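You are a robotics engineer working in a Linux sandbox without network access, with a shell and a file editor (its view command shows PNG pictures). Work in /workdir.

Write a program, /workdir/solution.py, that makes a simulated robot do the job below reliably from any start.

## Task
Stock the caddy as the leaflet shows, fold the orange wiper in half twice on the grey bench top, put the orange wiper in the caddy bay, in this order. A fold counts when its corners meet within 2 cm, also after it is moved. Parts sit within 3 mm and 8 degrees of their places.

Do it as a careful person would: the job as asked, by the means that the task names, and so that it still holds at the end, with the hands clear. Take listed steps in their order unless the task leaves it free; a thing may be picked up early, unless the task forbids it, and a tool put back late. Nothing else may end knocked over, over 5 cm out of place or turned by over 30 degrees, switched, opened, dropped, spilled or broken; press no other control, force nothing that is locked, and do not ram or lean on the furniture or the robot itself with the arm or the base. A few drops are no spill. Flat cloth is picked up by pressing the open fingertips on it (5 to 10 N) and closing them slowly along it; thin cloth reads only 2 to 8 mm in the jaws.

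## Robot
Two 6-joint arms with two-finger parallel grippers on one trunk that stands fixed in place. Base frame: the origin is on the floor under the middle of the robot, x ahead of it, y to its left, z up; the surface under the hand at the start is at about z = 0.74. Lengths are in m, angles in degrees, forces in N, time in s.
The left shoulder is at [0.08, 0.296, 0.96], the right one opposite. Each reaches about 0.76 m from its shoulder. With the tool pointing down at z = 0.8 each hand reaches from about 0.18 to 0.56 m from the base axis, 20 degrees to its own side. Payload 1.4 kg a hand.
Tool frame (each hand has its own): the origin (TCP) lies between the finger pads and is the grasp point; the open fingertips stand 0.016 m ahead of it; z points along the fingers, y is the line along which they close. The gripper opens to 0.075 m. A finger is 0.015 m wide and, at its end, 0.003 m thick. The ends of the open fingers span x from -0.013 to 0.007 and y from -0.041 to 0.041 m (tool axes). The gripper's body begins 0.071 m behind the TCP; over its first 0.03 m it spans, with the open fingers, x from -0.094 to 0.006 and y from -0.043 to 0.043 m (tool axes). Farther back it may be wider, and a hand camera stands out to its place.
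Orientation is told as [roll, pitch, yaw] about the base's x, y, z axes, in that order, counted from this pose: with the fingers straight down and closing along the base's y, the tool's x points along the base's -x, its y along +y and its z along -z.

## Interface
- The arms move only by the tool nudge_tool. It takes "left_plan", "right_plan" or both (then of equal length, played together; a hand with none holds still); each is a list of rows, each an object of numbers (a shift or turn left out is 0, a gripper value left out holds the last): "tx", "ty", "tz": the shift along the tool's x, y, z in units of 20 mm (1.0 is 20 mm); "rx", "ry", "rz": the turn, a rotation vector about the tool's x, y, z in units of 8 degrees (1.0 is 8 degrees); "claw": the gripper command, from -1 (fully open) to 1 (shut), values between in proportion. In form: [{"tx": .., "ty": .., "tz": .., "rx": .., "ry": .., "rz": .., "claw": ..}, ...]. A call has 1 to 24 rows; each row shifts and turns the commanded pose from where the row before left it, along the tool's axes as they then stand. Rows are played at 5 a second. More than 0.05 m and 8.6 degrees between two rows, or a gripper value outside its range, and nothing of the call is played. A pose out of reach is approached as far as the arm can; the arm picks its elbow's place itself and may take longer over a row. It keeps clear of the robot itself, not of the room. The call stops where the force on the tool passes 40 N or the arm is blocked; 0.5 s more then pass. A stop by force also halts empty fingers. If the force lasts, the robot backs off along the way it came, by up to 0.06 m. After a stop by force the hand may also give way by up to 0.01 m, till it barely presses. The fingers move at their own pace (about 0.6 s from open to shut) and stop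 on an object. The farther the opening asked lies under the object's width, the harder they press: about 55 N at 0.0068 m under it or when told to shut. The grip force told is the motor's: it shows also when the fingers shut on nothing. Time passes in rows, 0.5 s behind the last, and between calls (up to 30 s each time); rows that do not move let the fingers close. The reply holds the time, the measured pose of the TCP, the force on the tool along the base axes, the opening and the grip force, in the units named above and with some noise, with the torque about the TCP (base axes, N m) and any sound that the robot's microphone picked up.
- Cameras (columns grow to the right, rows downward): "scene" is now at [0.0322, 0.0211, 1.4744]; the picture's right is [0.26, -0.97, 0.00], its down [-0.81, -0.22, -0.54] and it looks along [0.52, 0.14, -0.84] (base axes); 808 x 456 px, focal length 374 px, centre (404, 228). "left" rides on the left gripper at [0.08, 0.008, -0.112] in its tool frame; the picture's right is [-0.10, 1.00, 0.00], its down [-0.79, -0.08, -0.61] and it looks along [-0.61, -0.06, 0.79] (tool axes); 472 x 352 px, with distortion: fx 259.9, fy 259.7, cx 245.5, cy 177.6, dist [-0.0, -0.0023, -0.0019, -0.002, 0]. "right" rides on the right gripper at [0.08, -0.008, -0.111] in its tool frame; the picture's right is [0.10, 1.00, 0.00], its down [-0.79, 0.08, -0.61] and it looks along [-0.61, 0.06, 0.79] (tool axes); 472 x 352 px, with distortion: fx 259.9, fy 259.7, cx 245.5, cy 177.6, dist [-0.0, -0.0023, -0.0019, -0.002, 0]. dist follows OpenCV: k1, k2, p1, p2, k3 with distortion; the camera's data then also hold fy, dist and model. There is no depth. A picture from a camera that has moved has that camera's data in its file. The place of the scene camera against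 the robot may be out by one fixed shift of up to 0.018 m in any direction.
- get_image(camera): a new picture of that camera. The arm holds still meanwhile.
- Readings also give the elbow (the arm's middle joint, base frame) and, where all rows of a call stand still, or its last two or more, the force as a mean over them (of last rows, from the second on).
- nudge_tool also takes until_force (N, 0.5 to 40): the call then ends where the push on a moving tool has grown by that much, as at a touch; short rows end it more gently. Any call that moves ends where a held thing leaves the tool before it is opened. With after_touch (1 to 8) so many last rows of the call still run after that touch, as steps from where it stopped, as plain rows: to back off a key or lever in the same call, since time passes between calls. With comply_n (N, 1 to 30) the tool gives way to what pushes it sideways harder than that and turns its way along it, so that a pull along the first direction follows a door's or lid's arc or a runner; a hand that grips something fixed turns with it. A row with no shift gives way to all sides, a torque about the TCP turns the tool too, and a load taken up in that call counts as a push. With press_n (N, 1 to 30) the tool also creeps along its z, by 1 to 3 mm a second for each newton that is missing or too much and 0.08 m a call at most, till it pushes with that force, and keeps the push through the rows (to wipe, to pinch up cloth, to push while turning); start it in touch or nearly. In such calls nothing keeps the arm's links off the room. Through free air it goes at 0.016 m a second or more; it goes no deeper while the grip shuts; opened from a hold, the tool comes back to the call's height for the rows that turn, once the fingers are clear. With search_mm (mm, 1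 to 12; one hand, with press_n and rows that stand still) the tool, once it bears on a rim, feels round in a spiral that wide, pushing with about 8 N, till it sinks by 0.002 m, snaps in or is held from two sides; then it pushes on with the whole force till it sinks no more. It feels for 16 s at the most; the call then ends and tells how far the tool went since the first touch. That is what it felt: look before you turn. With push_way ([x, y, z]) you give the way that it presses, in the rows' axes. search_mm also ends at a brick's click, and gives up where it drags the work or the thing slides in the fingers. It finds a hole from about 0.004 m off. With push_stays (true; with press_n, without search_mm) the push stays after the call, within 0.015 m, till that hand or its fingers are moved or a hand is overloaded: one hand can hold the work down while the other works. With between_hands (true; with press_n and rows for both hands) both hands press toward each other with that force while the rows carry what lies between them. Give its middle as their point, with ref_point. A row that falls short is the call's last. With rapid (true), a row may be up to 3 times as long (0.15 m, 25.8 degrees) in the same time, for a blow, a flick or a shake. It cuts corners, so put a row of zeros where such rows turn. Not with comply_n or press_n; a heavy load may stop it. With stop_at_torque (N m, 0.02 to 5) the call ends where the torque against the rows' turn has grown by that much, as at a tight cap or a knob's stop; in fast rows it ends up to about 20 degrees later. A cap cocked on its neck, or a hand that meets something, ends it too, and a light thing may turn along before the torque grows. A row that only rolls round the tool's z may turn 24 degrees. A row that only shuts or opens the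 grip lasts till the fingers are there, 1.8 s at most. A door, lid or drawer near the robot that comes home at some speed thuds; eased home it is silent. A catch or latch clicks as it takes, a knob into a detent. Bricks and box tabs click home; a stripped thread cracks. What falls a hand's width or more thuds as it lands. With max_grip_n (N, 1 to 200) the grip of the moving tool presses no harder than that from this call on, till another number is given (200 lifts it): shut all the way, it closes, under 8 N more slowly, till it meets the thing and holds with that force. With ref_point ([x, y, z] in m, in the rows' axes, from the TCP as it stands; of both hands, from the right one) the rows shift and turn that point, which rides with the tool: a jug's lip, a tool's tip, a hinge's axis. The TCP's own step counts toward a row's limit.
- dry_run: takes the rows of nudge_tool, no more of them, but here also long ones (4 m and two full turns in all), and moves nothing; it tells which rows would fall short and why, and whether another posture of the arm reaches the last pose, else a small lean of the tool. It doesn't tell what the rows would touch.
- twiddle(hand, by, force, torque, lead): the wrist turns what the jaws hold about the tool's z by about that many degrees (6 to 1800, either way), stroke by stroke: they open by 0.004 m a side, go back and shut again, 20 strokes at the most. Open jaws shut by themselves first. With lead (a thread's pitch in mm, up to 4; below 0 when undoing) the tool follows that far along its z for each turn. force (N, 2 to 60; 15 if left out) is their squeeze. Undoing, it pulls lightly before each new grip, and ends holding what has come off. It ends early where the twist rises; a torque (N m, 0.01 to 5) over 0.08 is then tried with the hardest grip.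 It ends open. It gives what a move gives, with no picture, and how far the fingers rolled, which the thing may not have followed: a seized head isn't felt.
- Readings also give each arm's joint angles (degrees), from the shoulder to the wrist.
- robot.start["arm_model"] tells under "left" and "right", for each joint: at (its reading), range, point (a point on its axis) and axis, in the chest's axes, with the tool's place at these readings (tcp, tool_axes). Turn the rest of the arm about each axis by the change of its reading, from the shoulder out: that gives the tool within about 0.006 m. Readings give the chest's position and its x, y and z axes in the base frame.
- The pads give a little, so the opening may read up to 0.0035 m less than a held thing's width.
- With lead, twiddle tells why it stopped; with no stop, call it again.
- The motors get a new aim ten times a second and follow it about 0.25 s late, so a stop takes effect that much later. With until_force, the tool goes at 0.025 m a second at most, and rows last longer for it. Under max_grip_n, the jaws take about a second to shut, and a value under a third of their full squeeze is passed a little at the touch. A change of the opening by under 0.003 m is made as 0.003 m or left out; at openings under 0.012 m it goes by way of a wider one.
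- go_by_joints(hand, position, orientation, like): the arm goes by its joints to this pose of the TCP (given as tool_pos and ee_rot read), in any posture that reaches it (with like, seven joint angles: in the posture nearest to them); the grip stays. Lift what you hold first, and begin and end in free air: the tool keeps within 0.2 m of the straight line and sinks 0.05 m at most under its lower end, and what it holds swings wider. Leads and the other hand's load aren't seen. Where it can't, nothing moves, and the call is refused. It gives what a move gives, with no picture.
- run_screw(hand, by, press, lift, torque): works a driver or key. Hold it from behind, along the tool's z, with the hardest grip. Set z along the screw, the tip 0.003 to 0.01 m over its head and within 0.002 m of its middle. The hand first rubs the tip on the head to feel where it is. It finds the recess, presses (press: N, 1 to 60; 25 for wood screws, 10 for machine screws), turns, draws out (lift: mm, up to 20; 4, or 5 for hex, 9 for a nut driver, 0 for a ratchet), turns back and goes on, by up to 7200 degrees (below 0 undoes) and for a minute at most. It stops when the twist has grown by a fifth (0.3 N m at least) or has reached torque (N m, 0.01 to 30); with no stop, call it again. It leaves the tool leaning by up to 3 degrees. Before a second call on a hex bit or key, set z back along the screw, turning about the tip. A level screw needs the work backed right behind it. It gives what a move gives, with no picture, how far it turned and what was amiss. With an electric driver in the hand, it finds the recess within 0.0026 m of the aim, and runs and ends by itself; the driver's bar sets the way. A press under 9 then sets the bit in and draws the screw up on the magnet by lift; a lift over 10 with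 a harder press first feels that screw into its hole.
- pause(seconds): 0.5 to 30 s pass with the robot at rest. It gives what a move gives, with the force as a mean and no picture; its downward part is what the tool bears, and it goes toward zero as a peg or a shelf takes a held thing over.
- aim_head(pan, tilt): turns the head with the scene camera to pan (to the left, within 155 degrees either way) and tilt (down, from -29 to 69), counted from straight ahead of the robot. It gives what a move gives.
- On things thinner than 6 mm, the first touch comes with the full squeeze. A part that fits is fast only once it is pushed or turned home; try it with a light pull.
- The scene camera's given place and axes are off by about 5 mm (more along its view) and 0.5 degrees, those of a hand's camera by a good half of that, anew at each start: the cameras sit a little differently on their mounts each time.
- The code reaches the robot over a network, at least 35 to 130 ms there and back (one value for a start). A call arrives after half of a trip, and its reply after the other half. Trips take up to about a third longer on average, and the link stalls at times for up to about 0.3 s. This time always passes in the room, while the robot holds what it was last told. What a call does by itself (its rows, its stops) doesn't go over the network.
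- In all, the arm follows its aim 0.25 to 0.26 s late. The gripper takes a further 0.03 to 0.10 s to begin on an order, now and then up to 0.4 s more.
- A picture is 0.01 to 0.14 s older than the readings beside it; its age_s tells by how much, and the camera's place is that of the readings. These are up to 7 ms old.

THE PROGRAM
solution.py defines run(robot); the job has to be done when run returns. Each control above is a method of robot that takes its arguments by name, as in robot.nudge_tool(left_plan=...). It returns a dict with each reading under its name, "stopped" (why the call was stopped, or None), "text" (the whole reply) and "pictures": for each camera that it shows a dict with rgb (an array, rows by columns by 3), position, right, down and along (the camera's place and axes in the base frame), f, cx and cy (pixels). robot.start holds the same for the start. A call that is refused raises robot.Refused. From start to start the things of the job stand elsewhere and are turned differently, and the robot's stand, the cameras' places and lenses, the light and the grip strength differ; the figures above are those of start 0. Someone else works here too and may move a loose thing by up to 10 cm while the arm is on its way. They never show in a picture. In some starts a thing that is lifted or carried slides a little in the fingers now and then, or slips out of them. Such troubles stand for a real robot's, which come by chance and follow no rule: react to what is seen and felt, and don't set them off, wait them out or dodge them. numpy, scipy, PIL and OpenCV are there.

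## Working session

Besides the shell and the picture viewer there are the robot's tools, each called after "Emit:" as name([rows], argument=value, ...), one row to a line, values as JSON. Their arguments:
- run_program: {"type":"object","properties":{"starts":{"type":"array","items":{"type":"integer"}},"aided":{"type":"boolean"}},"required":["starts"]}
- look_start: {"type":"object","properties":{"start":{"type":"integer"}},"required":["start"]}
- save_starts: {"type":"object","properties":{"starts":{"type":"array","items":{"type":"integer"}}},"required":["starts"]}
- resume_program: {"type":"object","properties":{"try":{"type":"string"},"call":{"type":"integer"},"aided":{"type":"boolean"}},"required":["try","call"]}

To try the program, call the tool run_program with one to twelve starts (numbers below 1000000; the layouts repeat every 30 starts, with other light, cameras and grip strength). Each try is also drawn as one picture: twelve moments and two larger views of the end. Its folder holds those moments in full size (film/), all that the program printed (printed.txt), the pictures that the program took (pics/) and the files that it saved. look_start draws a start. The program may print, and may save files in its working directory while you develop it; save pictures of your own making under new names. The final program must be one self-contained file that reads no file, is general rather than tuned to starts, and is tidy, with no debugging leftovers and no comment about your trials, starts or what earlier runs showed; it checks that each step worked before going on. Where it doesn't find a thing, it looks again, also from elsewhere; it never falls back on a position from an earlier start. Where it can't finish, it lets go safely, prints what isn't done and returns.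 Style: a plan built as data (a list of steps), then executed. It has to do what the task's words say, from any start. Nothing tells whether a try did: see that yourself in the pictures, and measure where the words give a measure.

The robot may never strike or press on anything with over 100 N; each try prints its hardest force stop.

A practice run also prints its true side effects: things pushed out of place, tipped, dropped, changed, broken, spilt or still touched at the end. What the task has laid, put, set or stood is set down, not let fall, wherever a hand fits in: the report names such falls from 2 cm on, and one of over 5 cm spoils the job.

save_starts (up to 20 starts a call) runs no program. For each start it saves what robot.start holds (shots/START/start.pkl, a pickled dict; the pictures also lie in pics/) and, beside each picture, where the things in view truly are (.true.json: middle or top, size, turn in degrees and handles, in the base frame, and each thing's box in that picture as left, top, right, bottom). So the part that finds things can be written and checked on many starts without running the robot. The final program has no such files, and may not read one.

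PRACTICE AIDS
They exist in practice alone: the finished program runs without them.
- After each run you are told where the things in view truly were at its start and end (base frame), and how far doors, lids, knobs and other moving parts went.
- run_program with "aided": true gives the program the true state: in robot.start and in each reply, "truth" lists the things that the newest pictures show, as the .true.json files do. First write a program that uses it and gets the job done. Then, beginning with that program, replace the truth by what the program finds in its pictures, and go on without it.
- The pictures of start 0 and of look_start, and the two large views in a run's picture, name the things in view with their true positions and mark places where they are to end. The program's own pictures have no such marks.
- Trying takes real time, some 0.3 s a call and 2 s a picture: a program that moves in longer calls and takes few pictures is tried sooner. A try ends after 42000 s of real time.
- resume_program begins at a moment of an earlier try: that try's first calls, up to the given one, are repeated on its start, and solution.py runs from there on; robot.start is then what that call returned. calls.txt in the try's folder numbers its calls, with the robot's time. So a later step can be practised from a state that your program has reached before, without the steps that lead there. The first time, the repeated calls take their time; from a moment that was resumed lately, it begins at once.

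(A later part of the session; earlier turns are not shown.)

Emit:
run_program(starts=[1,2,4,5,8,9,11,14,18,20,27,29], aided=true)

```text
start 1: the program ran to its end; ended at 1058 s after 543 calls; force stops 0; side effects: none; picture: runs/218_start1/film.png
truly, at the start (base frame, m): oil bottle middle [0.482, 0.333, 0.784], turned 59.0 degrees; grease pot middle [0.513, 0.272, 0.764], turned -103.0 degrees; polish bottle middle [0.621, 0.205, 0.774], turned 28.0 degrees; swab tube middle [0.294, 0.373, 0.78], turned 173.0 degrees; brass brush middle [0.423, 0.301, 0.781], turned -76.0 degrees; go gauge middle [0.285, 0.298, 0.773], turned -120.0 degrees; loupe middle [0.555, 0.34, 0.761], turned -21.0 degrees; no-go gauge middle [0.323, 0.33, 0.773], turned -71.0 degrees; bristle brush middle [0.371, 0.283, 0.781], turned -89.0 degrees; orange wiper middle [0.482, -0.222, 0.766], its own corners [[0.471, -0.211, 0.741], [0.436, -0.305, 0.741], [0.522, -0.212, 0.741], [0.487, -0.108, 0.741]], 19% lying open; grey bench top top [0.548, -0.11, 0.74], turned -90.0 degrees; caddy bay top [0.348, 0.105, 0.744], turned -90.0 degrees; care caddy middle [0.398, 0.105, 0.752], turned -90.0 degrees
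truly, at the end (base frame, m): oil bottle middle [0.482, 0.333, 0.784], turned 59.0 degrees; spirit bottle middle [0.641, 0.359, 0.778], turned -139.0 degrees; polish bottle middle [0.621, 0.205, 0.774], turned 28.0 degrees; swab tube middle [0.294, 0.373, 0.78], turned 173.0 degrees; brass brush middle [0.423, 0.301, 0.781], turned -76.0 degrees; loupe middle [0.555, 0.34, 0.761], turned -21.0 degrees; orange wiper middle [0.371, -0.197, 0.743], its own corners [[0.309, -0.048, 0.741], [0.307, -0.344, 0.746], [0.302, -0.344, 0.748], [0.304, -0.056, 0.758]], 50% lying open; grey bench top top [0.548, -0.11, 0.74], turned -90.0 degrees; caddy bay top [0.348, 0.105, 0.744], turned -90.0 degrees; care caddy middle [0.398, 0.105, 0.752], turned -90.0 degrees

start 2: the program ran to its end; ended at 1179 s after 650 calls; force stops 0; side effects: none; picture: runs/218_start2/film.png
truly, at the start (base frame, m): oil bottle middle [0.673, 0.097, 0.784], turned -25.0 degrees; spirit bottle middle [0.434, 0.396, 0.778], turned 99.0 degrees; grease pot middle [0.646, 0.214, 0.764], turned 51.0 degrees; polish bottle middle [0.497, 0.35, 0.774], turned -48.0 degrees; swab tube middle [0.575, 0.346, 0.78], turned -146.0 degrees; brass brush middle [0.493, 0.302, 0.781], turned -73.0 degrees; go gauge middle [0.363, 0.246, 0.773], turned -62.0 degrees; loupe middle [0.504, 0.241, 0.761], turned 89.0 degrees; no-go gauge middle [0.283, 0.22, 0.773], turned -106.0 degrees; bristle brush middle [0.436, 0.254, 0.781], turned -82.0 degrees; orange wiper middle [0.546, -0.233, 0.764], its own corners [[0.55, -0.258, 0.741], [0.528, -0.312, 0.744], [0.571, -0.208, 0.751], [0.534, -0.111, 0.741]], 25% lying open; grey bench top top [0.598, -0.16, 0.74], turned -90.0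 degrees; caddy bay top [0.398, 0.055, 0.744], turned -90.0 degrees; care caddy middle [0.448, 0.055, 0.752], turned -90.0 degrees
truly, at the end (base frame, m): oil bottle middle [0.673, 0.097, 0.784], turned -25.0 degrees; spirit bottle middle [0.434, 0.396, 0.778], turned 99.0 degrees; grease pot middle [0.646, 0.214, 0.764], turned 51.0 degrees; swab tube middle [0.575, 0.346, 0.78], turned -146.0 degrees; no-go gauge middle [0.283, 0.22, 0.773], turned -106.0 degrees; orange wiper middle [0.389, 0.016, 0.752], its own corners [[0.331, -0.041, 0.746], [0.333, -0.028, 0.745], [0.309, -0.037, 0.777], [0.351, -0.059, 0.741]], 26% lying open; caddy bay top [0.398, 0.055, 0.744], turned -90.0 degrees; care caddy middle [0.448, 0.055, 0.752], turned -90.0 degrees
Trouble: the fingers did not catch the wiper
Trouble: the hands cannot take the wiper where it lies

start 4: the program ran to its end; ended at 1048 s after 574 calls; force stops 0; side effects: none; picture: runs/218_start4/film.png
truly, at the start (base frame, m): oil bottle middle [0.644, 0.328, 0.784], turned 156.0 degrees; spirit bottle middle [0.38, 0.391, 0.778], turned 57.0 degrees; grease pot middle [0.551, 0.257, 0.764], turned 90.0 degrees; polish bottle middle [0.31, 0.408, 0.774], turned 50.0 degrees; swab tube middle [0.603, 0.235, 0.78], turned -153.0 degrees; brass brush middle [0.478, 0.303, 0.781], turned -66.0 degrees; go gauge middle [0.411, 0.321, 0.773], turned -60.0 degrees; loupe middle [0.293, 0.254, 0.761], turned 95.0 degrees; no-go gauge middle [0.303, 0.348, 0.773], turned -78.0 degrees; bristle brush middle [0.462, 0.245, 0.781], turned -114.0 degrees; orange wiper middle [0.481, -0.258, 0.769], its own corners [[0.482, -0.264, 0.741], [0.432, -0.335, 0.745], [0.512, -0.3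, 0.741], [0.541, -0.16, 0.742]], 18% lying open; grey bench top top [0.598, -0.11, 0.74], turned -90.0 degrees; caddy bay top [0.398, 0.105, 0.744], turned -90.0 degrees; care caddy middle [0.448, 0.105, 0.752], turned -90.0 degrees
truly, at the end (base frame, m): oil bottle middle [0.644, 0.328, 0.784], turned 156.0 degrees; spirit bottle middle [0.38, 0.391, 0.778], turned 57.0 degrees; grease pot middle [0.551, 0.257, 0.764], turned 90.0 degrees; polish bottle middle [0.31, 0.408, 0.774], turned 50.0 degrees; swab tube middle [0.603, 0.235, 0.78], turned -153.0 degrees; brass brush middle [0.478, 0.303, 0.781], turned -66.0 degrees; go gauge middle [0.411, 0.321, 0.773], turned -60.0 degrees; loupe middle [0.293, 0.254, 0.761], turned 95.0 degrees; no-go gauge middle [0.303, 0.348, 0.773], turned -78.0 degrees; bristle brush middle [0.462, 0.245, 0.781], turned -114.0 degrees; orange wiper middle [0.493, -0.23, 0.746], its own corners [[0.598, -0.298, 0.756], [0.336, -0.349, 0.746], [0.588, -0.324, 0.741], [0.56, -0.039, 0.749]], 47% lying open; grey bench top top [0.598, -0.11, 0.74], turned -90.0 degrees; caddy bay top [0.398, 0.105, 0.744], turned -90.0 degrees

start 5: the program ran to its end; ended at 957 s after 512 calls; force stops 0; side effects: none; picture: runs/218_start5/film.png
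truly, at the start (base frame, m): oil bottle middle [0.484, 0.358, 0.784], turned 125.0 degrees; spirit bottle middle [0.522, 0.534, 0.778], turned -100.0 degrees; grease pot middle [0.558, 0.401, 0.764], turned -142.0 degrees; polish bottle middle [0.389, 0.493, 0.774], turned 100.0 degrees; swab tube middle [0.729, 0.411, 0.78], turned -170.0 degrees; brass brush middle [0.505, 0.45, 0.781], turned -93.0 degrees; go gauge middle [0.408, 0.442, 0.773], turned -98.0 degrees; loupe middle [0.614, 0.388, 0.761], turned 88.0 degrees; no-go gauge middle [0.298, 0.451, 0.773], turned -85.0 degrees; bristle brush middle [0.367, 0.337, 0.781], turned -95.0 degrees; orange wiper middle [0.541, -0.046, 0.763], its own corners [[0.544, -0.053, 0.743], [0.485, -0.125, 0.741], [0.559, -0.022, 0.741], [0.564, 0.069, 0.741]], 24% lying open; caddy bay top [0.398, 0.205, 0.744], turned -90.0 degrees; care caddy middle [0.448, 0.205, 0.752], turned -90.0 degrees
truly, at the end (base frame, m): oil bottle middle [0.484, 0.358, 0.784], turned 125.0 degrees; spirit bottle middle [0.522, 0.534, 0.778], turned -100.0 degrees; grease pot middle [0.558, 0.401, 0.764], turned -142.0 degrees; polish bottle middle [0.389, 0.493, 0.774], turned 100.0 degrees; swab tube middle [0.729, 0.411, 0.78], turned -170.0 degrees; brass brush middle [0.505, 0.45, 0.781], turned -93.0 degrees; go gauge middle [0.408, 0.442, 0.773], turned -98.0 degrees; loupe middle [0.614, 0.388, 0.761], turned 88.0 degrees; no-go gauge middle [0.298, 0.451, 0.773], turned -85.0 degrees; bristle brush middle [0.367, 0.337, 0.781], turned -95.0 degrees; orange wiper middle [0.439, -0.163, 0.744], its own corners [[0.301, -0.269, 0.741], [0.571, -0.263, 0.748], [0.58, -0.017, 0.748], [0.309, -0.039, 0.741]], 83% lying open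; grey bench top top [0.598, -0.01, 0.74], turned -90.0 degrees; caddy bay top [0.398, 0.205, 0.744], turned -90.0 degrees

start 8: the program ran to its end; ended at 1011 s after 587 calls; force stops 0; side effects: none; picture: runs/218_start8/film.png
truly, at the start (base frame, m): oil bottle middle [0.673, 0.276, 0.784], turned -12.0 degrees; spirit bottle middle [0.494, 0.366, 0.778], turned -85.0 degrees; grease pot middle [0.385, 0.427, 0.764], turned 15.0 degrees; polish bottle middle [0.694, 0.178, 0.774], turned -16.0 degrees; swab tube middle [0.685, 0.399, 0.78], turned -97.0 degrees; brass brush middle [0.405, 0.283, 0.781], turned -95.0 degrees; go gauge middle [0.498, 0.264, 0.773], turned -71.0 degrees; loupe middle [0.555, 0.251, 0.761], turned -32.0 degrees; no-go gauge middle [0.474, 0.31, 0.773], turned -116.0 degrees; bristle brush middle [0.446, 0.256, 0.781], turned -73.0 degrees; orange wiper middle [0.565, -0.143, 0.763], its own corners [[0.572, -0.166, 0.741], [0.528, -0.234, 0.746], [0.578, -0.106, 0.741], [0.562, -0.022, 0.742]], 24% lying open; grey bench top top [0.648, -0.11, 0.74], turned -90.0 degrees; caddy bay top [0.448, 0.105, 0.744], turned -90.0 degrees; care caddy middle [0.498, 0.105, 0.752], turned -90.0 degrees
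truly, at the end (base frame, m): oil bottle middle [0.673, 0.276, 0.784], turned -12.0 degrees; spirit bottle middle [0.494, 0.366, 0.778], turned -85.0 degrees; grease pot middle [0.385, 0.427, 0.764], turned 15.0 degrees; polish bottle middle [0.694, 0.178, 0.774], turned -16.0 degrees; swab tube middle [0.685, 0.399, 0.78], turned -97.0 degrees; brass brush middle [0.405, 0.283, 0.781], turned -95.0 degrees; go gauge middle [0.498, 0.264, 0.773], turned -71.0 degrees; loupe middle [0.555, 0.251, 0.761], turned -32.0 degrees; no-go gauge middle [0.474, 0.31, 0.773], turned -116.0 degrees; bristle brush middle [0.446, 0.256, 0.781], turned -73.0 degrees; orange wiper middle [0.411, -0.257, 0.746], its own corners [[0.347, -0.338, 0.741], [0.381, -0.312, 0.744], [0.346, -0.299, 0.751], [0.352, -0.338, 0.747]], 27% lying open; grey bench top top [0.648, -0.11, 0.74], turned -90.0 degrees; caddy bay top [0.448, 0.105, 0.744], turned -90.0 degrees
Trouble: the fingers did not catch the wiper
Trouble: the fingers did not catch the wiper
Trouble: the fingers did not catch the wiper

start 9: the program ran to its end; ended at 1067 s after 584 calls; force stops 0; side effects: none; picture: runs/218_start9/film.png
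truly, at the start (base frame, m): oil bottle middle [0.505, 0.22, 0.784], turned -8.0 degrees; spirit bottle middle [0.382, 0.401, 0.778], turned -30.0 degrees; grease pot middle [0.639, 0.079, 0.764], turned -62.0 degrees; polish bottle middle [0.56, 0.309, 0.774], turned -44.0 degrees; swab tube middle [0.635, 0.394, 0.78], turned 127.0 degrees; brass brush middle [0.564, 0.258, 0.781], turned -62.0 degrees; go gauge middle [0.303, 0.233, 0.773], turned -108.0 degrees; loupe middle [0.336, 0.288, 0.761], turned 58.0 degrees; no-go gauge middle [0.379, 0.255, 0.773], turned -85.0 degrees; bristle brush middle [0.423, 0.197, 0.781], turned -123.0 degrees; orange wiper middle [0.468, -0.257, 0.761], its own corners [[0.459, -0.256, 0.741], [0.394, -0.328, 0.741], [0.495, -0.233, 0.742], [0.492, -0.137, 0.742]], 22% lying open; grey bench top top [0.598, -0.16, 0.74], turned -90.0 degrees; caddy bay top [0.398, 0.055, 0.744], turned -90.0 degrees; care caddy middle [0.448, 0.055, 0.752], turned -90.0 degrees
truly, at the end (base frame, m): oil bottle middle [0.505, 0.22, 0.784], turned -8.0 degrees; spirit bottle middle [0.382, 0.401, 0.778], turned -30.0 degrees; grease pot middle [0.639, 0.079, 0.764], turned -62.0 degrees; polish bottle middle [0.56, 0.309, 0.774], turned -44.0 degrees; swab tube middle [0.635, 0.394, 0.78], turned 127.0 degrees; brass brush middle [0.564, 0.258, 0.781], turned -62.0 degrees; go gauge middle [0.303, 0.233, 0.773], turned -108.0 degrees; loupe middle [0.336, 0.288, 0.761], turned 58.0 degrees; no-go gauge middle [0.379, 0.255, 0.773], turned -85.0 degrees; bristle brush middle [0.423, 0.197, 0.781], turned -123.0 degrees; orange wiper middle [0.363, -0.347, 0.746], its own corners [[0.301, -0.428, 0.747], [0.294, -0.4, 0.756], [0.306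, -0.413, 0.741], [0.298, -0.425, 0.742]], 26% lying open; grey bench top top [0.598, -0.16, 0.74], turned -90.0 degrees; caddy bay top [0.398, 0.055, 0.744], turned -90.0 degrees
Trouble: the fingers did not catch the wiper

start 11: the program ran to its end; ended at 1210 s after 644 calls; force stops 0; side effects: none; picture: runs/218_start11/film.png
truly, at the start (base frame, m): oil bottle middle [0.585, 0.254, 0.784], turned -75.0 degrees; spirit bottle middle [0.661, 0.334, 0.778], turned -71.0 degrees; grease pot middle [0.514, 0.28, 0.764], turned 101.0 degrees; polish bottle middle [0.418, 0.35, 0.774], turned 6.0 degrees; swab tube middle [0.641, 0.167, 0.78], turned 133.0 degrees; brass brush middle [0.485, 0.347, 0.781], turned -115.0 degrees; go gauge middle [0.342, 0.262, 0.773], turned -98.0 degrees; loupe middle [0.643, 0.281, 0.761], turned -172.0 degrees; no-go gauge middle [0.29, 0.241, 0.773], turned -77.0 degrees; bristle brush middle [0.402, 0.255, 0.781], turned -125.0 degrees; orange wiper middle [0.543, -0.238, 0.763], its own corners [[0.542, -0.229, 0.741], [0.467, -0.296, 0.741], [0.576, -0.217, 0.768], [0.583, -0.122, 0.748]], 21% lying open; grey bench top top [0.598, -0.11, 0.74], turned -90.0 degrees; caddy bay top [0.398, 0.105, 0.744], turned -90.0 degrees; care caddy middle [0.448, 0.105, 0.752], turned -90.0 degrees
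truly, at the end (base frame, m): oil bottle middle [0.585, 0.254, 0.784], turned -75.0 degrees; spirit bottle middle [0.661, 0.334, 0.778], turned -71.0 degrees; grease pot middle [0.514, 0.28, 0.764], turned 101.0 degrees; polish bottle middle [0.418, 0.35, 0.774], turned 6.0 degrees; swab tube middle [0.641, 0.167, 0.78], turned 133.0 degrees; brass brush middle [0.485, 0.347, 0.781], turned -115.0 degrees; go gauge middle [0.342, 0.262, 0.773], turned -98.0 degrees; loupe middle [0.643, 0.281, 0.761], turned -172.0 degrees; no-go gauge middle [0.29, 0.241, 0.773], turned -77.0 degrees; bristle brush middle [0.402, 0.255, 0.781], turned -125.0 degrees; orange wiper middle [0.486, -0.194, 0.748], its own corners [[0.574, -0.038, 0.762], [0.35, -0.078, 0.751], [0.387, -0.328, 0.741], [0.566, -0.285, 0.741]], 70% lying open; grey bench top top [0.598, -0.11, 0.74], turned -90.0 degrees; caddy bay top [0.398, 0.105, 0.744], turned -90.0 degrees
Trouble: the fingers did not catch the wiper
Trouble: a move was cut short (stopped in row 4 (right hand): the held thing left the tool; the commanded pose is now the measured one)
Trouble: the fingers did not catch the wiper

start 14: the program ran to its end; ended at 976 s after 549 calls; force stops 0; side effects: none; picture: runs/218_start14/film.png
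truly, at the start (base frame, m): oil bottle middle [0.596, 0.351, 0.784], turned 41.0 degrees; spirit bottle middle [0.562, 0.227, 0.778], turned 58.0 degrees; grease pot middle [0.626, 0.226, 0.764], turned 78.0 degrees; polish bottle middle [0.735, 0.292, 0.774], turned 166.0 degrees; swab tube middle [0.338, 0.29, 0.78], turned 15.0 degrees; brass brush middle [0.511, 0.198, 0.781], turned -58.0 degrees; go gauge middle [0.406, 0.292, 0.773], turned -118.0 degrees; loupe middle [0.691, 0.167, 0.761], turned 61.0 degrees; no-go gauge middle [0.3, 0.25, 0.773], turned -109.0 degrees; bristle brush middle [0.464, 0.234, 0.781], turned -106.0 degrees; orange wiper middle [0.441, -0.232, 0.763], its own corners [[0.444, -0.227, 0.741], [0.359, -0.276, 0.741], [0.481, -0.232, 0.756], [0.514, -0.147, 0.741]], 20% lying open; grey bench top top [0.598, -0.16, 0.74], turned -90.0 degrees; caddy bay top [0.398, 0.055, 0.744], turned -90.0 degrees; care caddy middle [0.448, 0.055, 0.752], turned -90.0 degrees
truly, at the end (base frame, m): spirit bottle middle [0.562, 0.227, 0.778], turned 58.0 degrees; grease pot middle [0.626, 0.226, 0.764], turned 78.0 degrees; polish bottle middle [0.735, 0.292, 0.774], turned 166.0 degrees; brass brush middle [0.511, 0.198, 0.781], turned -58.0 degrees; loupe middle [0.691, 0.167, 0.761], turned 61.0 degrees; no-go gauge middle [0.3, 0.25, 0.773], turned -109.0 degrees; bristle brush middle [0.464, 0.234, 0.781], turned -106.0 degrees; orange wiper middle [0.399, 0.05, 0.749], its own corners [[0.341, -0.023, 0.759], [0.338, -0.028, 0.745], [0.34, -0.034, 0.746], [0.345, -0.022, 0.756]], 26% lying open; grey bench top top [0.598, -0.16, 0.74], turned -90.0 degrees; care caddy middle [0.448, 0.055, 0.752], turned -90.0 degrees

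start 18: the program ran to its end; ended at 960 s after 506 calls; force stops 0; side effects: none; picture: runs/218_start18/film.png
truly, at the start (base frame, m): oil bottle middle [0.607, 0.326, 0.784], turned -90.0 degrees; spirit bottle middle [0.67, 0.306, 0.778], turned 18.0 degrees; grease pot middle [0.462, 0.385, 0.764], turned 83.0 degrees; polish bottle middle [0.522, 0.233, 0.774], turned -92.0 degrees; swab tube middle [0.603, 0.424, 0.78], turned 33.0 degrees; brass brush middle [0.595, 0.276, 0.781], turned -119.0 degrees; go gauge middle [0.407, 0.253, 0.773], turned -97.0 degrees; loupe middle [0.548, 0.401, 0.761], turned -92.0 degrees; no-go gauge middle [0.383, 0.331, 0.773], turned -106.0 degrees; bristle brush middle [0.535, 0.321, 0.781], turned -109.0 degrees; orange wiper middle [0.491, -0.18, 0.763], its own corners [[0.496, -0.176, 0.741], [0.475, -0.269, 0.741], [0.477, -0.152, 0.789], [0.455, -0.087, 0.741]], 20% lying open; grey bench top top [0.648, -0.11, 0.74], turned -90.0 degrees; caddy bay top [0.448, 0.105, 0.744], turned -90.0 degrees; care caddy middle [0.498, 0.105, 0.752], turned -90.0 degrees
truly, at the end (base frame, m): oil bottle middle [0.607, 0.326, 0.784], turned -90.0 degrees; spirit bottle middle [0.67, 0.306, 0.778], turned 18.0 degrees; grease pot middle [0.462, 0.385, 0.764], turned 83.0 degrees; polish bottle middle [0.522, 0.233, 0.774], turned -92.0 degrees; swab tube middle [0.603, 0.424, 0.78], turned 33.0 degrees; brass brush middle [0.595, 0.276, 0.781], turned -119.0 degrees; go gauge middle [0.407, 0.253, 0.773], turned -97.0 degrees; loupe middle [0.548, 0.401, 0.761], turned -92.0 degrees; no-go gauge middle [0.383, 0.331, 0.773], turned -106.0 degrees; bristle brush middle [0.535, 0.321, 0.781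], turned -109.0 degrees; orange wiper middle [0.478, -0.178, 0.745], its own corners [[0.33, -0.054, 0.749], [0.38, -0.308, 0.741], [0.608, -0.295, 0.741], [0.608, -0.045, 0.741]], 84% lying open; grey bench top top [0.648, -0.11, 0.74], turned -90.0 degrees; caddy bay top [0.448, 0.105, 0.744], turned -90.0 degrees
Trouble: a move was cut short (stopped in row 12 (right hand): the held thing left the tool; the commanded pose is now the measured one)

start 20: the program ran to its end; ended at 970 s after 532 calls; force stops 0; side effects: none; picture: runs/218_start20/film.png
truly, at the start (base frame, m): oil bottle middle [0.651, 0.23, 0.784], turned -140.0 degrees; spirit bottle middle [0.436, 0.48, 0.778], turned 4.0 degrees; grease pot middle [0.523, 0.349, 0.764], turned -144.0 degrees; polish bottle middle [0.53, 0.295, 0.774], turned -28.0 degrees; swab tube middle [0.451, 0.406, 0.78], turned 69.0 degrees; brass brush middle [0.599, 0.359, 0.781], turned -83.0 degrees; go gauge middle [0.403, 0.393, 0.773], turned -77.0 degrees; loupe middle [0.379, 0.439, 0.761], turned -148.0 degrees; no-go gauge middle [0.383, 0.35, 0.773], turned -55.0 degrees; bristle brush middle [0.412, 0.303, 0.781], turned -119.0 degrees; orange wiper middle [0.482, -0.106, 0.764], its own corners [[0.491, -0.122, 0.741], [0.45, -0.193, 0.745], [0.517, -0.076, 0.741], [0.477, 0.015, 0.741]], 22% lying open; grey bench top top [0.598, -0.06, 0.74], turned -90.0 degrees; caddy bay top [0.398, 0.155, 0.744], turned -90.0 degrees; care caddy middle [0.448, 0.155, 0.752], turned -90.0 degrees
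truly, at the end (base frame, m): oil bottle middle [0.651, 0.23, 0.784], turned -140.0 degrees; spirit bottle middle [0.436, 0.48, 0.778], turned 4.0 degrees; grease pot middle [0.523, 0.349, 0.764], turned -144.0 degrees; polish bottle middle [0.53, 0.295, 0.774], turned -28.0 degrees; swab tube middle [0.451, 0.406, 0.78], turned 69.0 degrees; brass brush middle [0.599, 0.359, 0.781], turned -83.0 degrees; go gauge middle [0.403, 0.393, 0.773], turned -77.0 degrees; loupe middle [0.379, 0.439, 0.761], turned -148.0 degrees; no-go gauge middle [0.383, 0.35, 0.773], turned -55.0 degrees; bristle brush middle [0.412, 0.303, 0.781], turned -119.0 degrees; orange wiper middle [0.447, -0.173, 0.748], its own corners [[0.377, -0.31, 0.741], [0.588, -0.297, 0.741], [0.581, -0.025, 0.757], [0.321, -0.054, 0.758]], 78% lying open; grey bench top top [0.598, -0.06, 0.74], turned -90.0 degrees; caddy bay top [0.398, 0.155, 0.744], turned -90.0 degrees

start 27: the program ran to its end; ended at 1150 s after 634 calls; force stops 0; side effects: none; picture: runs/218_start27/film.png
truly, at the start (base frame, m): oil bottle middle [0.686, 0.24, 0.784], turned 79.0 degrees; spirit bottle middle [0.701, 0.32, 0.778], turned 114.0 degrees; grease pot middle [0.584, 0.344, 0.764], turned -46.0 degrees; polish bottle middle [0.569, 0.207, 0.774], turned -29.0 degrees; swab tube middle [0.507, 0.223, 0.78], turned 72.0 degrees; brass brush middle [0.571, 0.263, 0.781], turned -89.0 degrees; go gauge middle [0.346, 0.23, 0.773], turned -80.0 degrees; loupe middle [0.337, 0.334, 0.761], turned 3.0 degrees; no-go gauge middle [0.399, 0.275, 0.773], turned -120.0 degrees; bristle brush middle [0.402, 0.217, 0.781], turned -106.0 degrees; orange wiper middle [0.612, -0.244, 0.763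], its own corners [[0.61, -0.243, 0.741], [0.546, -0.319, 0.749], [0.645, -0.218, 0.751], [0.637, -0.137, 0.741]], 19% lying open; grey bench top top [0.648, -0.16, 0.74], turned -90.0 degrees; caddy bay top [0.448, 0.055, 0.744], turned -90.0 degrees; care caddy middle [0.498, 0.055, 0.752], turned -90.0 degrees
truly, at the end (base frame, m): oil bottle middle [0.686, 0.24, 0.784], turned 79.0 degrees; spirit bottle middle [0.701, 0.32, 0.778], turned 114.0 degrees; grease pot middle [0.584, 0.344, 0.764], turned -46.0 degrees; polish bottle middle [0.569, 0.207, 0.774], turned -29.0 degrees; swab tube middle [0.507, 0.223, 0.78], turned 72.0 degrees; orange wiper middle [0.457, 0.046, 0.75], its own corners [[0.407, -0.034, 0.753], [0.41, -0.024, 0.747], [0.398, -0.031, 0.745], [0.401, -0.021, 0.768]], 27% lying open; grey bench top top [0.648, -0.16, 0.74], turned -90.0 degrees; caddy bay top [0.448, 0.055, 0.744], turned -90.0 degrees; care caddy middle [0.498, 0.055, 0.752], turned -90.0 degrees; leaflet middle [0.846, -0.054, 0.873], turned -90.0 degrees

start 29: the program ran to its end; ended at 1024 s after 565 calls; force stops 0; side effects: none; picture: runs/218_start29/film.png
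truly, at the start (base frame, m): oil bottle middle [0.705, 0.405, 0.784], turned 90.0 degrees; spirit bottle middle [0.584, 0.396, 0.778], turned -78.0 degrees; grease pot middle [0.333, 0.284, 0.764], turned 94.0 degrees; polish bottle middle [0.393, 0.48, 0.774], turned 54.0 degrees; swab tube middle [0.511, 0.415, 0.78], turned 27.0 degrees; brass brush middle [0.531, 0.329, 0.781], turned -81.0 degrees; go gauge middle [0.458, 0.354, 0.773], turned -117.0 degrees; loupe middle [0.596, 0.329, 0.761], turned -106.0 degrees; no-go gauge middle [0.365, 0.368, 0.773], turned -90.0 degrees; bristle brush middle [0.395, 0.303, 0.781], turned -106.0 degrees; orange wiper middle [0.526, -0.098, 0.759], its own corners [[0.504, -0.113, 0.744], [0.473, -0.186, 0.741], [0.555, -0.052, 0.743], [0.489, 0.02, 0.742]], 30% lying open; grey bench top top [0.648, -0.06, 0.74], turned -90.0 degrees; caddy bay top [0.448, 0.155, 0.744], turned -90.0 degrees; care caddy middle [0.498, 0.155, 0.752], turned -90.0 degrees
truly, at the end (base frame, m): oil bottle middle [0.705, 0.405, 0.784], turned 90.0 degrees; spirit bottle middle [0.584, 0.396, 0.778], turned -78.0 degrees; grease pot middle [0.333, 0.284, 0.764], turned 94.0 degrees; polish bottle middle [0.393, 0.48, 0.774], turned 54.0 degrees; swab tube middle [0.511, 0.415, 0.78], turned 27.0 degrees; brass brush middle [0.531, 0.329, 0.781], turned -81.0 degrees; go gauge middle [0.458, 0.354, 0.773], turned -117.0 degrees; loupe middle [0.596, 0.329, 0.761], turned -106.0 degrees; no-go gauge middle [0.365, 0.368, 0.773], turned -90.0 degrees; bristle brush middle [0.395, 0.303, 0.781], turned -106.0 degrees; orange wiper middle [0.583, -0.171, 0.751], its own corners [[0.441, -0.198, 0.745], [0.603, 0.009, 0.746], [0.69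, -0.232, 0.749], [0.533, -0.325, 0.745]], 47% lying open; grey bench top top [0.648, -0.06, 0.74], turned -90.0 degrees; caddy bay top [0.448, 0.155, 0.744], turned -90.0 degrees
```

```bash
cd /workdir/dev; python3 go.py 218 | tail -32; python3 cy.py 218 | sed -E 's/ (l|r) \(-?[0-9]+,-?[0-9]+\)\(-?[0-9]+,-?[0-9]+\)=/ /g'
```

```text
218:1 u82 d89! F1+ I1+ F2+ I2+ Sw+ By+ f37 u67 d85! F1+ I1- d86! F1+ I1-
218:11 u79 d72 d80 u85 dX d77 u74 dX u80 dX d71 u69
218:14 u80 d93! F1+ I1+ F2+ I2+ Sw+ By- f36 u81 d92! F1+ I1+ F2+ I2+ Sw+ By+
218:18 uX u84 d86 d80 u85 d77 d73 u86 d81 d83
218:2 uX u81 d86! F1+ I1+ F2+ I2+ Sw+ By- f32 u87! F1+ I1- d93! F1+ I1+ F2+ I2+ Sw+ By-
218:20 u90! F1+ I1+ F2- u84 d83 d88 u88 d85 d87 u76
218:27 u91! F1+ I1+ F2+ I2+ Sw+ By- f37 u34 u88! F1+ I1+ F2+ I2+ Sw+ By-
218:29 u87 d76 d66 u81 d74 d73 u85 d83! F1+ I1+ F2- u45
218:4 u89! F1+ I1+ F2+ I2- u91! F1+ I1+ F2+ I2- u45
218:5 u81 d73 d53 u84 d84 d70 u89 d82 d68 u82
218:8 u76 d74 d67 u78 dX dX u84 d77 dX u90! F1+ I1+ F2+ I2-
218:9 u74 d75 dX u87 d73 d76 u70 d81 d68 u91! F1+ I1+ F2+ I2-
unfold 42 t 178 ok 8 ok&.87 7 .87 9 trouble 2
drawback 47 t 37 ok 8 ok&.87 4 .87 5 trouble 7
fold1 16 t 37 ok 16 ok&.87 0 .87 0 trouble 0
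iron1 16 t 56 ok 13 ok&.87 0 .87 0 trouble 0
fold2 13 t 35 ok 11 ok&.87 0 .87 0 trouble 0
iron2 11 t 70 ok 7 ok&.87 0 .87 0 trouble 0
stow 7 t 28 ok 7 ok&.87 0 .87 0 trouble 0
bay 7 t 49 ok 2 ok&.87 0 .87 0 trouble 0
fetch 4 t 39 ok 0 ok&.87 0 .87 0 trouble 0
== 1 c146 v37 a89
   fold1 + v43 L (-17,-3,9) R (-4,-3,1)
   iron1 + v50 L (-19,-2,6) R (-4,-3,2) P48 1 1 P51 1 0
   fold2 + v59 (-4,-2,3) (3,-1,13) (17,22,21) =37
   iron2 + v72 (-10,-2,0) (-11,-8,2) (-2,-5,20) =22 P66 42 P69 21 P73 15
   stow + v77 (-4,-2,3) (-4,0,4) (3,11,21) =24
   bay + v84 (-5,-3,2) (-3,0,3) (-3,5,12) =13 P80 14 P83 8 P85 7
== 1 c422 v112 a85
   fold1 + v118 L (9,-11,19) R (-17,0,1)
   iron1 - v129 L (-13,-7,14) R (-6,-1,2) P123 24 1 P127 21 3 P130 22 2
== 1 c501 v137 a86
   fold1 + v143 L (-1,-4,17) R (-10,1,1)
   iron1 - v150 L (-5,-8,17) R (-5,0,2) P148 20 3 P151 19 2
== 14 c171 v44 a93
   fold1 + v50 L (-6,-3,3) R (-14,-1,-2)
   iron1 + v57 L (-3,-2,2) R (-8,2,0) P55 4 2 P58 5 1
   fold2 + v66 (-8,1,0) (-5,26,2) (-5,35,4) =36
   iron2 + v73 (-3,2,0) (0,12,0) (-5,13,2) =14 P69 40 P72 13 P74 13
   stow + v78 (-11,16,-7) (-11,34,-3) (-16,32,0) =36
   bay - v82 (-12,16,-6) (-12,31,-6) (-19,33,-5) =38 P81 41 P83 41
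== 14 c406 v112 a92
   fold1 + v118 L (-1,-5,0) R (0,-4,1)
   iron1 + v125 L (-3,-7,-2) R (1,-3,1) P123 10 3 P126 9 1
   fold2 + v134 (0,-1,1) (4,2,12) (7,14,24) =29
   iron2 + v141 (-1,-2,1) (3,-1,10) (0,4,14) =15 P137 15 P140 6 P142 6
   stow + v146 (2,-1,1) (10,25,11) (4,33,12) =36
   bay + v153 (2,-6,1) (7,6,11) (3,5,14) =17 P149 30 P152 10 P154 9
== 2 c144 v38 a86
   fold1 + v44 L (27,-2,-4) R (25,0,4)
   iron1 + v59 L (8,-1,-1) R (5,4,4) P49 27 27 P55 14 8 P60 9 7
   fold2 + v68 (5,4,2) (10,8,12) (-6,32,0) =33
   iron2 + v79 (18,-1,3) (21,-4,7) (0,7,2) =24 P75 25 P78 8 P80 7
   stow + v84 (21,-1,5) (33,9,10) (11,23,2) =36
   bay - v93 (16,-5,1) (-27,-7,28) (-45,17,13) =66 P87 39 P90 32
== 2 c443 v119 a87
   fold1 + v125 L (-8,10,-1) R (-40,10,0)
   iron1 - v132 L (-9,8,-1) R (-42,12,0) P130 0 2 P133 3 2
== 2 c509 v142 a93
   fold1 + v148 L (-11,-3,1) R (-2,-1,1)
   iron1 + v155 L (-10,-3,0) R (-4,0,2) P153 1 1 P156 3 2
   fold2 + v164 (-4,0,1) (-2,-5,9) (9,9,18) =23
   iron2 + v168 (-4,-1,2) (-3,-6,8) (4,2,7) =11 P167 10 P169 10
   stow + v173 (-3,-2,1) (-3,-5,7) (-20,29,7) =38
   bay - v182 (-2,-13,1) (18,-31,-4) (-24,-9,32) =60 P176 43 P179 55 P183 41
== 20 c126 v31 a90
   fold1 + v37 L (-2,14,-3) R (-35,22,9)
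   iron1 + v48 L (-5,9,-1) R (-41,19,-1) P42 0 43 P46 0 3 P49 2 2
   fold2 - v57 (-42,18,-1) (-23,30,2) (-48,138,11) =147
== 27 c82 v20 a91
   fold1 + v26 L (0,-8,17) R (-6,-8,4)
   iron1 + v33 L (-3,-14,14) R (-7,-7,3) P31 12 3 P34 13 2
   fold2 + v42 (-7,-5,2) (-2,-1,3) (6,16,19) =30
   iron2 + v55 (-11,-8,0) (-15,-4,5) (-10,-3,21) =23 P49 28 P52 18 P56 11
   stow + v60 (-7,-3,2) (-19,13,2) (-16,17,17) =29
   bay - v64 (-7,-4,2) (-18,12,2) (-13,14,16) =25 P63 20 P65 20
== 27 c494 v124 a88
   fold1 + v130 L (-6,-2,3) R (15,10,1)
   iron1 + v137 L (-6,-5,2) R (12,17,3) P135 5 13 P138 7 13
   fold2 + v146 (12,17,3) (5,20,6) (7,28,12) =31
   iron2 + v153 (11,12,2) (4,-3,2) (1,8,18) =20 P149 36 P152 9 P154 10
   stow + v158 (12,12,2) (8,8,8) (-1,33,12) =35
   bay - v165 (12,7,2) (9,-3,8) (3,10,23) =25 P161 43 P164 25 P166 20
== 29 c320 v85 a83
   fold1 + v91 L (19,17,-1) R (1,20,4)
   iron1 + v104 L (10,11,1) R (-1,12,6) P96 22 17 P102 16 8 P105 16 8
   fold2 - v113 (-3,14,5) (17,11,10) (-34,169,0) =172
== 4 c107 v26 a89
   fold1 + v32 L (10,-2,17) R (-4,9,2)
   iron1 + v39 L (3,-2,15) R (-6,9,1) P37 6 12 P40 6 12
   fold2 + v48 (-6,9,2) (-8,17,1) (0,30,12) =32
   iron2 - v57 (-5,5,1) (-8,8,0) (-8,20,23) =32 P51 33 P54 21 P58 25
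== 4 c330 v87 a91
   fold1 + v93 L (-10,-4,-10) R (0,-1,3)
   iron1 + v100 L (-14,-6,-4) R (-2,-1,2) P98 19 1 P101 2 3
   fold2 + v109 (-2,-1,3) (2,24,14) (15,29,6) =35
   iron2 - v122 (-12,-6,1) (-20,7,5) (-29,12,0) =31 P116 36 P119 47 P123 50
== 8 c476 v125 a90
   fold1 + v131 L (-1,-11,11) R (-29,-30,-5)
   iron1 + v138 L (-2,-1,11) R (-38,-24,-6) P136 4 1 P139 5 0
   fold2 + v147 (-39,-23,-4) (-18,-19,7) (-30,7,15) =45
   iron2 - v155 (-34,-26,-3) (-29,-26,3) (-35,13,7) =43 P154 70 P156 69
== 9 c445 v120 a91
   fold1 + v126 L (-13,9,11) R (-13,12,0)
   iron1 + v137 L (-18,19,4) R (-15,4,0) P131 3 22 P135 4 0 P138 2 0
   fold2 + v146 (-16,5,0) (-7,10,13) (-8,42,7) =43
   iron2 - v159 (-8,-12,1) (-5,-15,6) (-12,13,15) =30 P153 41 P156 32 P160 29
```

```bash
cd /workdir/dev; sed -n '/^def ST/,/^def /p' dbg.py | head -20; for n in 14 2 27; do echo == $n; awk '/RESULT iron2 True/{p=1} /RESULT bay/{p=0} p' ../runs/218_start$n/printed.txt | grep -E "ST |closed \[|touch" | grep -v -E "flap|widths" | cut -c1-150; done | head -90
```

```text
def ST(tag):
    c=W('_')
    if c is None or not hasattr(_D,'ids'): return
    c=c[_D.ids]
    if np.linalg.norm(c[0]-c[3])>0.2: dbg('ST',tag,'L',fmt(c[2]-c[3]),'R',fmt(c[1]-c[0]))
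    else: dbg('ST',tag,*[fmt(p) for p in c[1:]-c[0]],'all',round(1e3*pdist(c).max()))
def dbg_plies(hem,seen,outline):
== 14
== 2
== 27
```

```bash
cd /workdir/dev; python3 full.py 4 0.8 218_start2:170,171,174,176 218_start14:75,76,79,81 218_start27:155,156,159,161; ls ../runs/218_start2/ | grep -E "v1[67]"
```

```text
v160_right.pkl
v161_right.pkl
v162_right.pkl
v163_right.pkl
v164_scene.pkl
v165_right.pkl
v166_right.pkl
v167_right.pkl
v168_scene.pkl
v169_right.pkl
v170_right.pkl
v171_right.pkl
v172_scene.pkl
v173_scene.pkl
v174_left.pkl
v175_left.pkl
v176_left.pkl
v177_left.pkl
v178_left.pkl
v179_left.pkl
```

View /workdir/view/v.png

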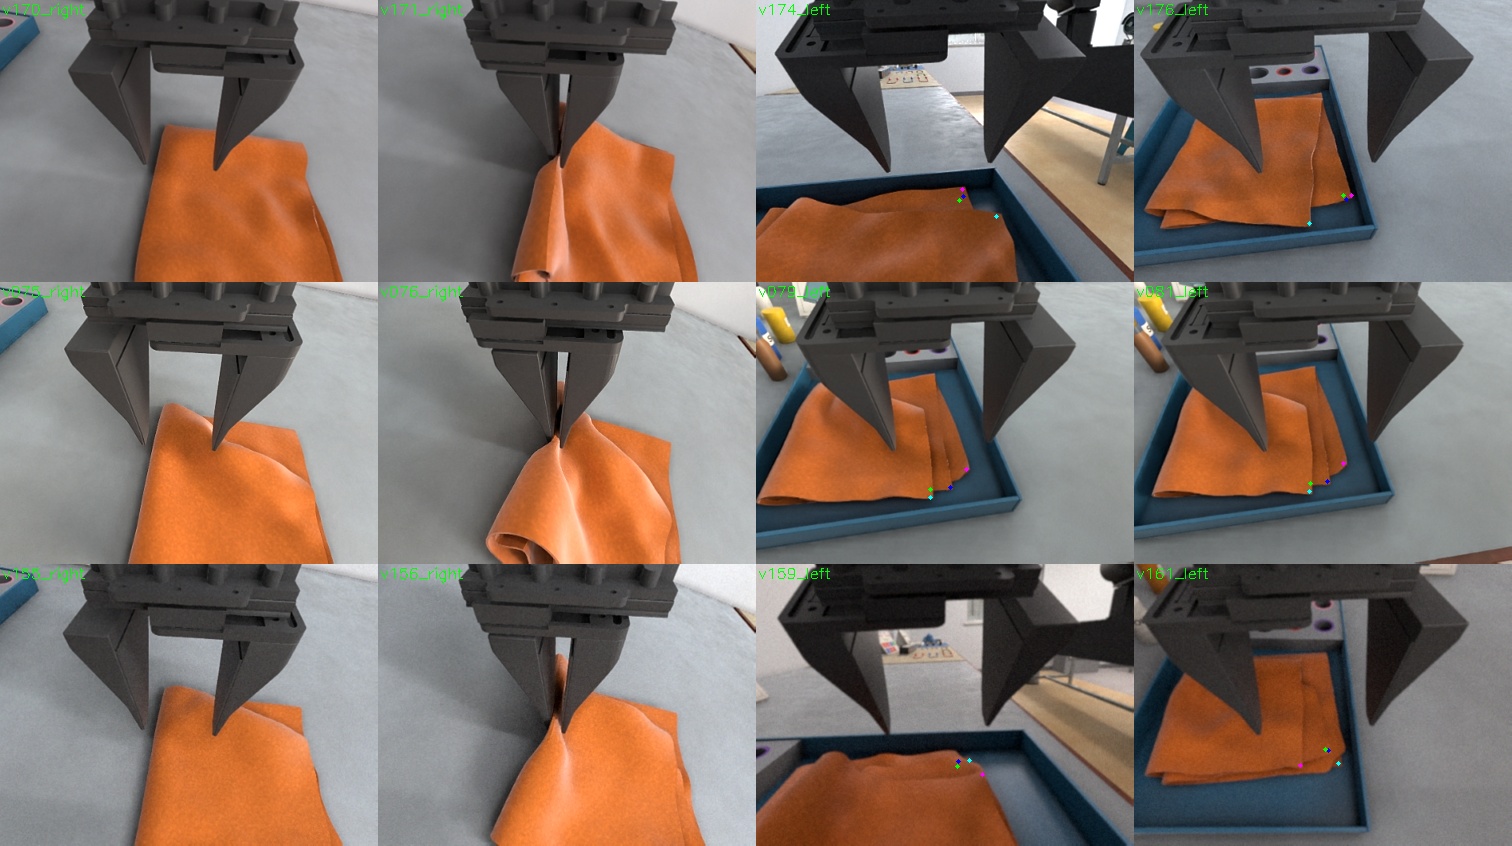

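```bash
cd /workdir/dev; cat > sw.py <<'EOF'
import sys,glob,re
for r in sys.argv[1:]:
  for f in sorted(glob.glob(f'../runs/{r}_*/printed.txt')):
    L=open(f).read().splitlines(); on=False; out=[]
    for l in L:
        if re.search(r'RESULT.*iron2.*True',l): on=True; out=[]
        if on:
            m=re.search(r'ST (taking|down|stow) (.*) all',l)
            if m: out.append(m[1][0]+m[2].replace(' ',''))
            m=re.search(r'closed \[([0-9.]+)',l)
            if m: out.append('o'+m[1])
            if re.search(r'RESULT.*stow',l): on=False; print(f[8:-12].replace('_start',':'),*out)
EOF
python3 sw.py 211 215 217 218; grep -n -A22 "RESULT.*stow" ../runs/218_start14/printed.txt | head -30 | cut -c1-170
```

```text
(no output)
```

```bash
cd /workdir/dev; ls ../runs/218_start14 | grep -v -E "^[vs][0-9]"; head -5 cy.py; sed -n '/^def dbg_result/,/^def /p' dbg.py
```

```text
calls.txt
film
film.png
log.txt
moves.txt
pics
printed.txt
solution.py
import sys,re,glob
for R in sorted(glob.glob(f'../runs/{sys.argv[1]}_*')):
    buf=[];area=0;mis=''
    for l in open(R+'/log.txt'):
        m=re.match(r'\[\d+s c(\d+) t([\d.]+)\] (.*)',l)
def dbg_result(step,room,ok):
    dbg('RESULT',room.goes[-1].__name__.replace('_','').replace('fetchback','fetch') if _D.tag=='spread' and room.goes else _D.tag,ok)
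```

```bash
cd /workdir/dev; sed -i 's/printed.txt/log.txt/; s/f\[8:-12\]/f[8:-8]/' sw.py; python3 sw.py 211 215 217 218; grep -A26 "RESULT.*stow" ../runs/218_start14/log.txt | head -27 | cut -c1-170
```

```text
211:10 t(-1,-2,4)(10,-32,0)(4,-5,10) o0.0032 d(-1,-1,7)(20,-14,10)(16,7,14) s(-1,-1,7)(20,-15,11)(17,12,12)
211:2 t(-15,-15,3)(-15,-19,6)(-10,-19,10) o0.0068 d(-10,-13,5)(-9,-16,11)(-16,-4,9) s(-10,-13,5)(-9,-17,10)(-19,-1,8)
211:6 t(-4,7,0)(10,-25,3)(6,-9,7) o0.003 d(-2,6,0)(13,-11,7)(9,6,9) s(-2,6,0)(14,-11,6)(8,11,8)
211:6 t(-5,7,2)(7,-21,4)(17,8,5) o0.0032 d(-5,8,3)(6,-7,12)(13,18,7) s(-5,8,3)(7,-5,13)(14,19,7)
211:8 t(-1,4,6)(4,-14,0)(8,-13,11) o0.0082 d(1,3,5)(7,-10,0)(3,4,13) s(0,3,5)(7,-9,0)(0,8,12)
211:8 t(-5,2,0)(18,-31,2)(13,-15,6) o0.0084 d(-2,1,0)(29,-16,19)(21,-1,16) s(-2,1,0)(27,-16,15)(18,3,14)
215:12 t(1,-2,2)(-15,6,14)(-19,10,16) o0.0078 d(2,-1,2)(-17,4,14)(-45,27,10) s(1,-2,2)(-18,4,14)(-46,26,10)
215:14 t(-3,-3,8)(-4,-7,12)(2,-8,14) o0.0086 d(-1,-1,13)(-2,-4,17)(-4,10,16) s(-1,-1,13)(-2,-4,17)(-5,10,14)
215:20 t(-3,0,1)(-3,-1,7)(-11,7,11) o0.0033 d(-1,1,2)(6,13,7)(-3,16,11) s(0,1,3)(8,21,8)(0,24,9)
215:25 t(-17,-12,3)(-20,-16,10)(-10,-17,10) o0.0108 d(-13,-14,4)(-13,-12,8)(-10,-9,11) s(-10,-36,-2)(6,-47,-2)(3,-67,-2)
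215:26 t(-9,6,-3)(-4,-30,-3)(-3,-7,2) o0.0031 d(-6,7,-2)(3,-33,-1)(6,-4,3) s(-6,7,-1)(4,-33,-1)(6,-4,3)
215:3 t(-5,-9,-1)(-4,-35,7)(-9,-23,6) o0.0032 d(-5,-5,1)(-3,-20,5)(-7,-6,14) s(-5,-5,1)(0,-18,6)(-5,-1,13)
217:10 t(-2,5,8)(-1,1,18)(3,-6,17) o0.011 d(0,4,10)(2,7,18)(4,5,17) s(0,4,11)(1,8,18)(4,7,18)
217:13 t(0,-1,2)(-3,10,1)(1,16,3) o0.0094 d(1,2,3)(1,8,-11)(-1,23,-12) s(1,2,3)(0,8,-11)(-2,24,-13)
217:22 t(-5,2,1)(-9,-8,0)(-8,-1,13) o0.0087 d(-5,0,4)(-1,-4,14)(-10,13,6) s(-5,0,4)(-1,-4,14)(-11,14,5)
217:24 t(2,-2,9)(0,9,6)(-1,21,11) o0.0095 d(2,3,6)(4,6,-7)(-4,24,-8) s(1,2,6)(4,6,-5)(-5,25,-7)
217:24 t(0,-1,5)(-6,5,7)(-8,6,9) o0.0115 d(2,1,10)(-4,7,11)(-2,5,11) s(2,1,11)(-4,8,11)(-2,6,12)
218:1 t(-10,-2,0)(-11,-8,2)(-2,-5,20) o0.0113 d(-4,-2,3)(-4,1,4)(3,11,20) s(-4,-2,3)(-4,0,4)(3,11,21)
218:14 t(-3,2,0)(0,12,0)(-5,13,2) o0.0038 d(-10,16,-9)(-8,35,-5)(-14,32,-1) s(-11,16,-7)(-11,34,-3)(-16,32,0)
218:14 t(-1,-2,1)(3,-1,10)(0,4,14) o0.0038 d(1,-1,1)(10,24,11)(6,25,12) s(2,-1,1)(10,25,11)(4,33,12)
218:2 t(18,-1,3)(21,-4,7)(0,7,2) o0.0088 d(21,-1,5)(34,8,10)(16,22,3) s(21,-1,5)(33,9,10)(11,23,2)
218:2 t(-4,-1,2)(-3,-6,8)(4,2,7) o0.0031 d(-3,-2,1)(-3,-5,7)(-19,30,6) s(-3,-2,1)(-3,-5,7)(-20,29,7)
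218:27 t(-11,-8,0)(-15,-4,5)(-10,-3,21) o0.0108 d(-7,-3,3)(-18,13,1)(-15,16,18) s(-7,-3,2)(-19,13,2)(-16,17,17)
218:27 t(11,12,2)(4,-3,2)(1,8,18) o0.0069 d(12,12,2)(9,5,7)(2,21,16) s(12,12,2)(8,8,8)(-1,33,12)
[1294s c279 t502.1] RESULT stow True
[1294s c279 t502.1] chosen 0.3 [(-2, 5, array([0.3331, 0.013 ]))]
[1305s c283 t510.7] touch {'left': (array([-1.3, -3.5,  0.1]), array([ 0.6, -0.8,  8.6]))}
[1328s c286 t515.2] ST ironed v79 (-11,15,-6) (-11,31,-5) (-17,32,-5) all 37
[1328s c286 t515.2] chosen 0.1 [(-2, 0, array([0.3334, 0.021 ]))]
[1342s c289 t519.9] touch {'left': (array([-1.1, -2.1, -0.2]), array([-0.1,  0.6,  6.5]))}
[1370s c292 t524.5] ST ironed v80 (-12,16,-6) (-12,31,-6) (-19,33,-5) all 38
[1370s c292 t524.5] chosen 0.2 [(-2, 0, array([0.3259, 0.0083]))]
[1371s c294 t525.9] PLIES 81 l (-7,18)(14,-17)=41
[1371s c294 t525.9] ST look (-12,16,-6) (-12,31,-6) (-19,33,-5) all 38
[1375s c296 t529.8] # bay 0.0227 view 82
[1375s c296 t529.8] wiper # bay [[0.319, 0.0, 0.747], [0.319, 0.015, 0.747], [0.312, 0.017, 0.748], [0.331, -0.016, 0.753]] 0.27 0.774 sides [0.021 0.015 0.007 0.038]
[1375s c296 t529.8] # bay fold1 err [0.0209 0.0073] all 0.0384
[1375s c296 t529.8] ST bay (-12,16,-6) (-12,31,-6) (-19,33,-5) all 38
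[1375s c296 t529.8] misfit [0.1576 0.1463 0.1397 0.1604] 0.006 -0.0133 0.0054
[1375s c296 t529.8] ST flap 0.94
[1375s c296 t529.8] chosen 0.2 [(-4, 0, array([0.3222, 0.008 ]))]
[1378s c298 t534.1] PLIES 83 l (-3,2)(19,-34)=41
[1378s c298 t534.1] ST look (-12,16,-6) (-12,31,-6) (-19,33,-5) all 38
[1378s c298 t534.1] RESULT bay False
[1382s c299 t538.0] chosen 0.1 [(60, 5, array([0.3925, 0.0613]))]
[1382s c299 t538.0] track right 9 2005.4
[1402s c304 t548.8] touch {'right': (array([-2.4, -0.1, -3.2]), array([0. , 1.4, 8.8]))}
[1480s c309 t561.4] wiper closed [[0.318, 0.0, 0.746], [0.33, 0.016, 0.753], [0.321, 0.03, 0.765], [0.331, -0.016, 0.753]] 0.25 0.788 sides [0.022 0.021 0.021 0.049]
[1480s c309 t561.4] closed [0.0035]
[1481s c309 t561.4] track right 11 4.7
[1502s c311 t566.5] wiper hanging [[0.38, -0.08, 0.827], [0.368, -0.16, 0.98], [0.335, -0.137, 1.002], [0.363, -0.067, 0.842]] 0.11 1.064 sides [0.026 0.173 0.046 0.177]
```

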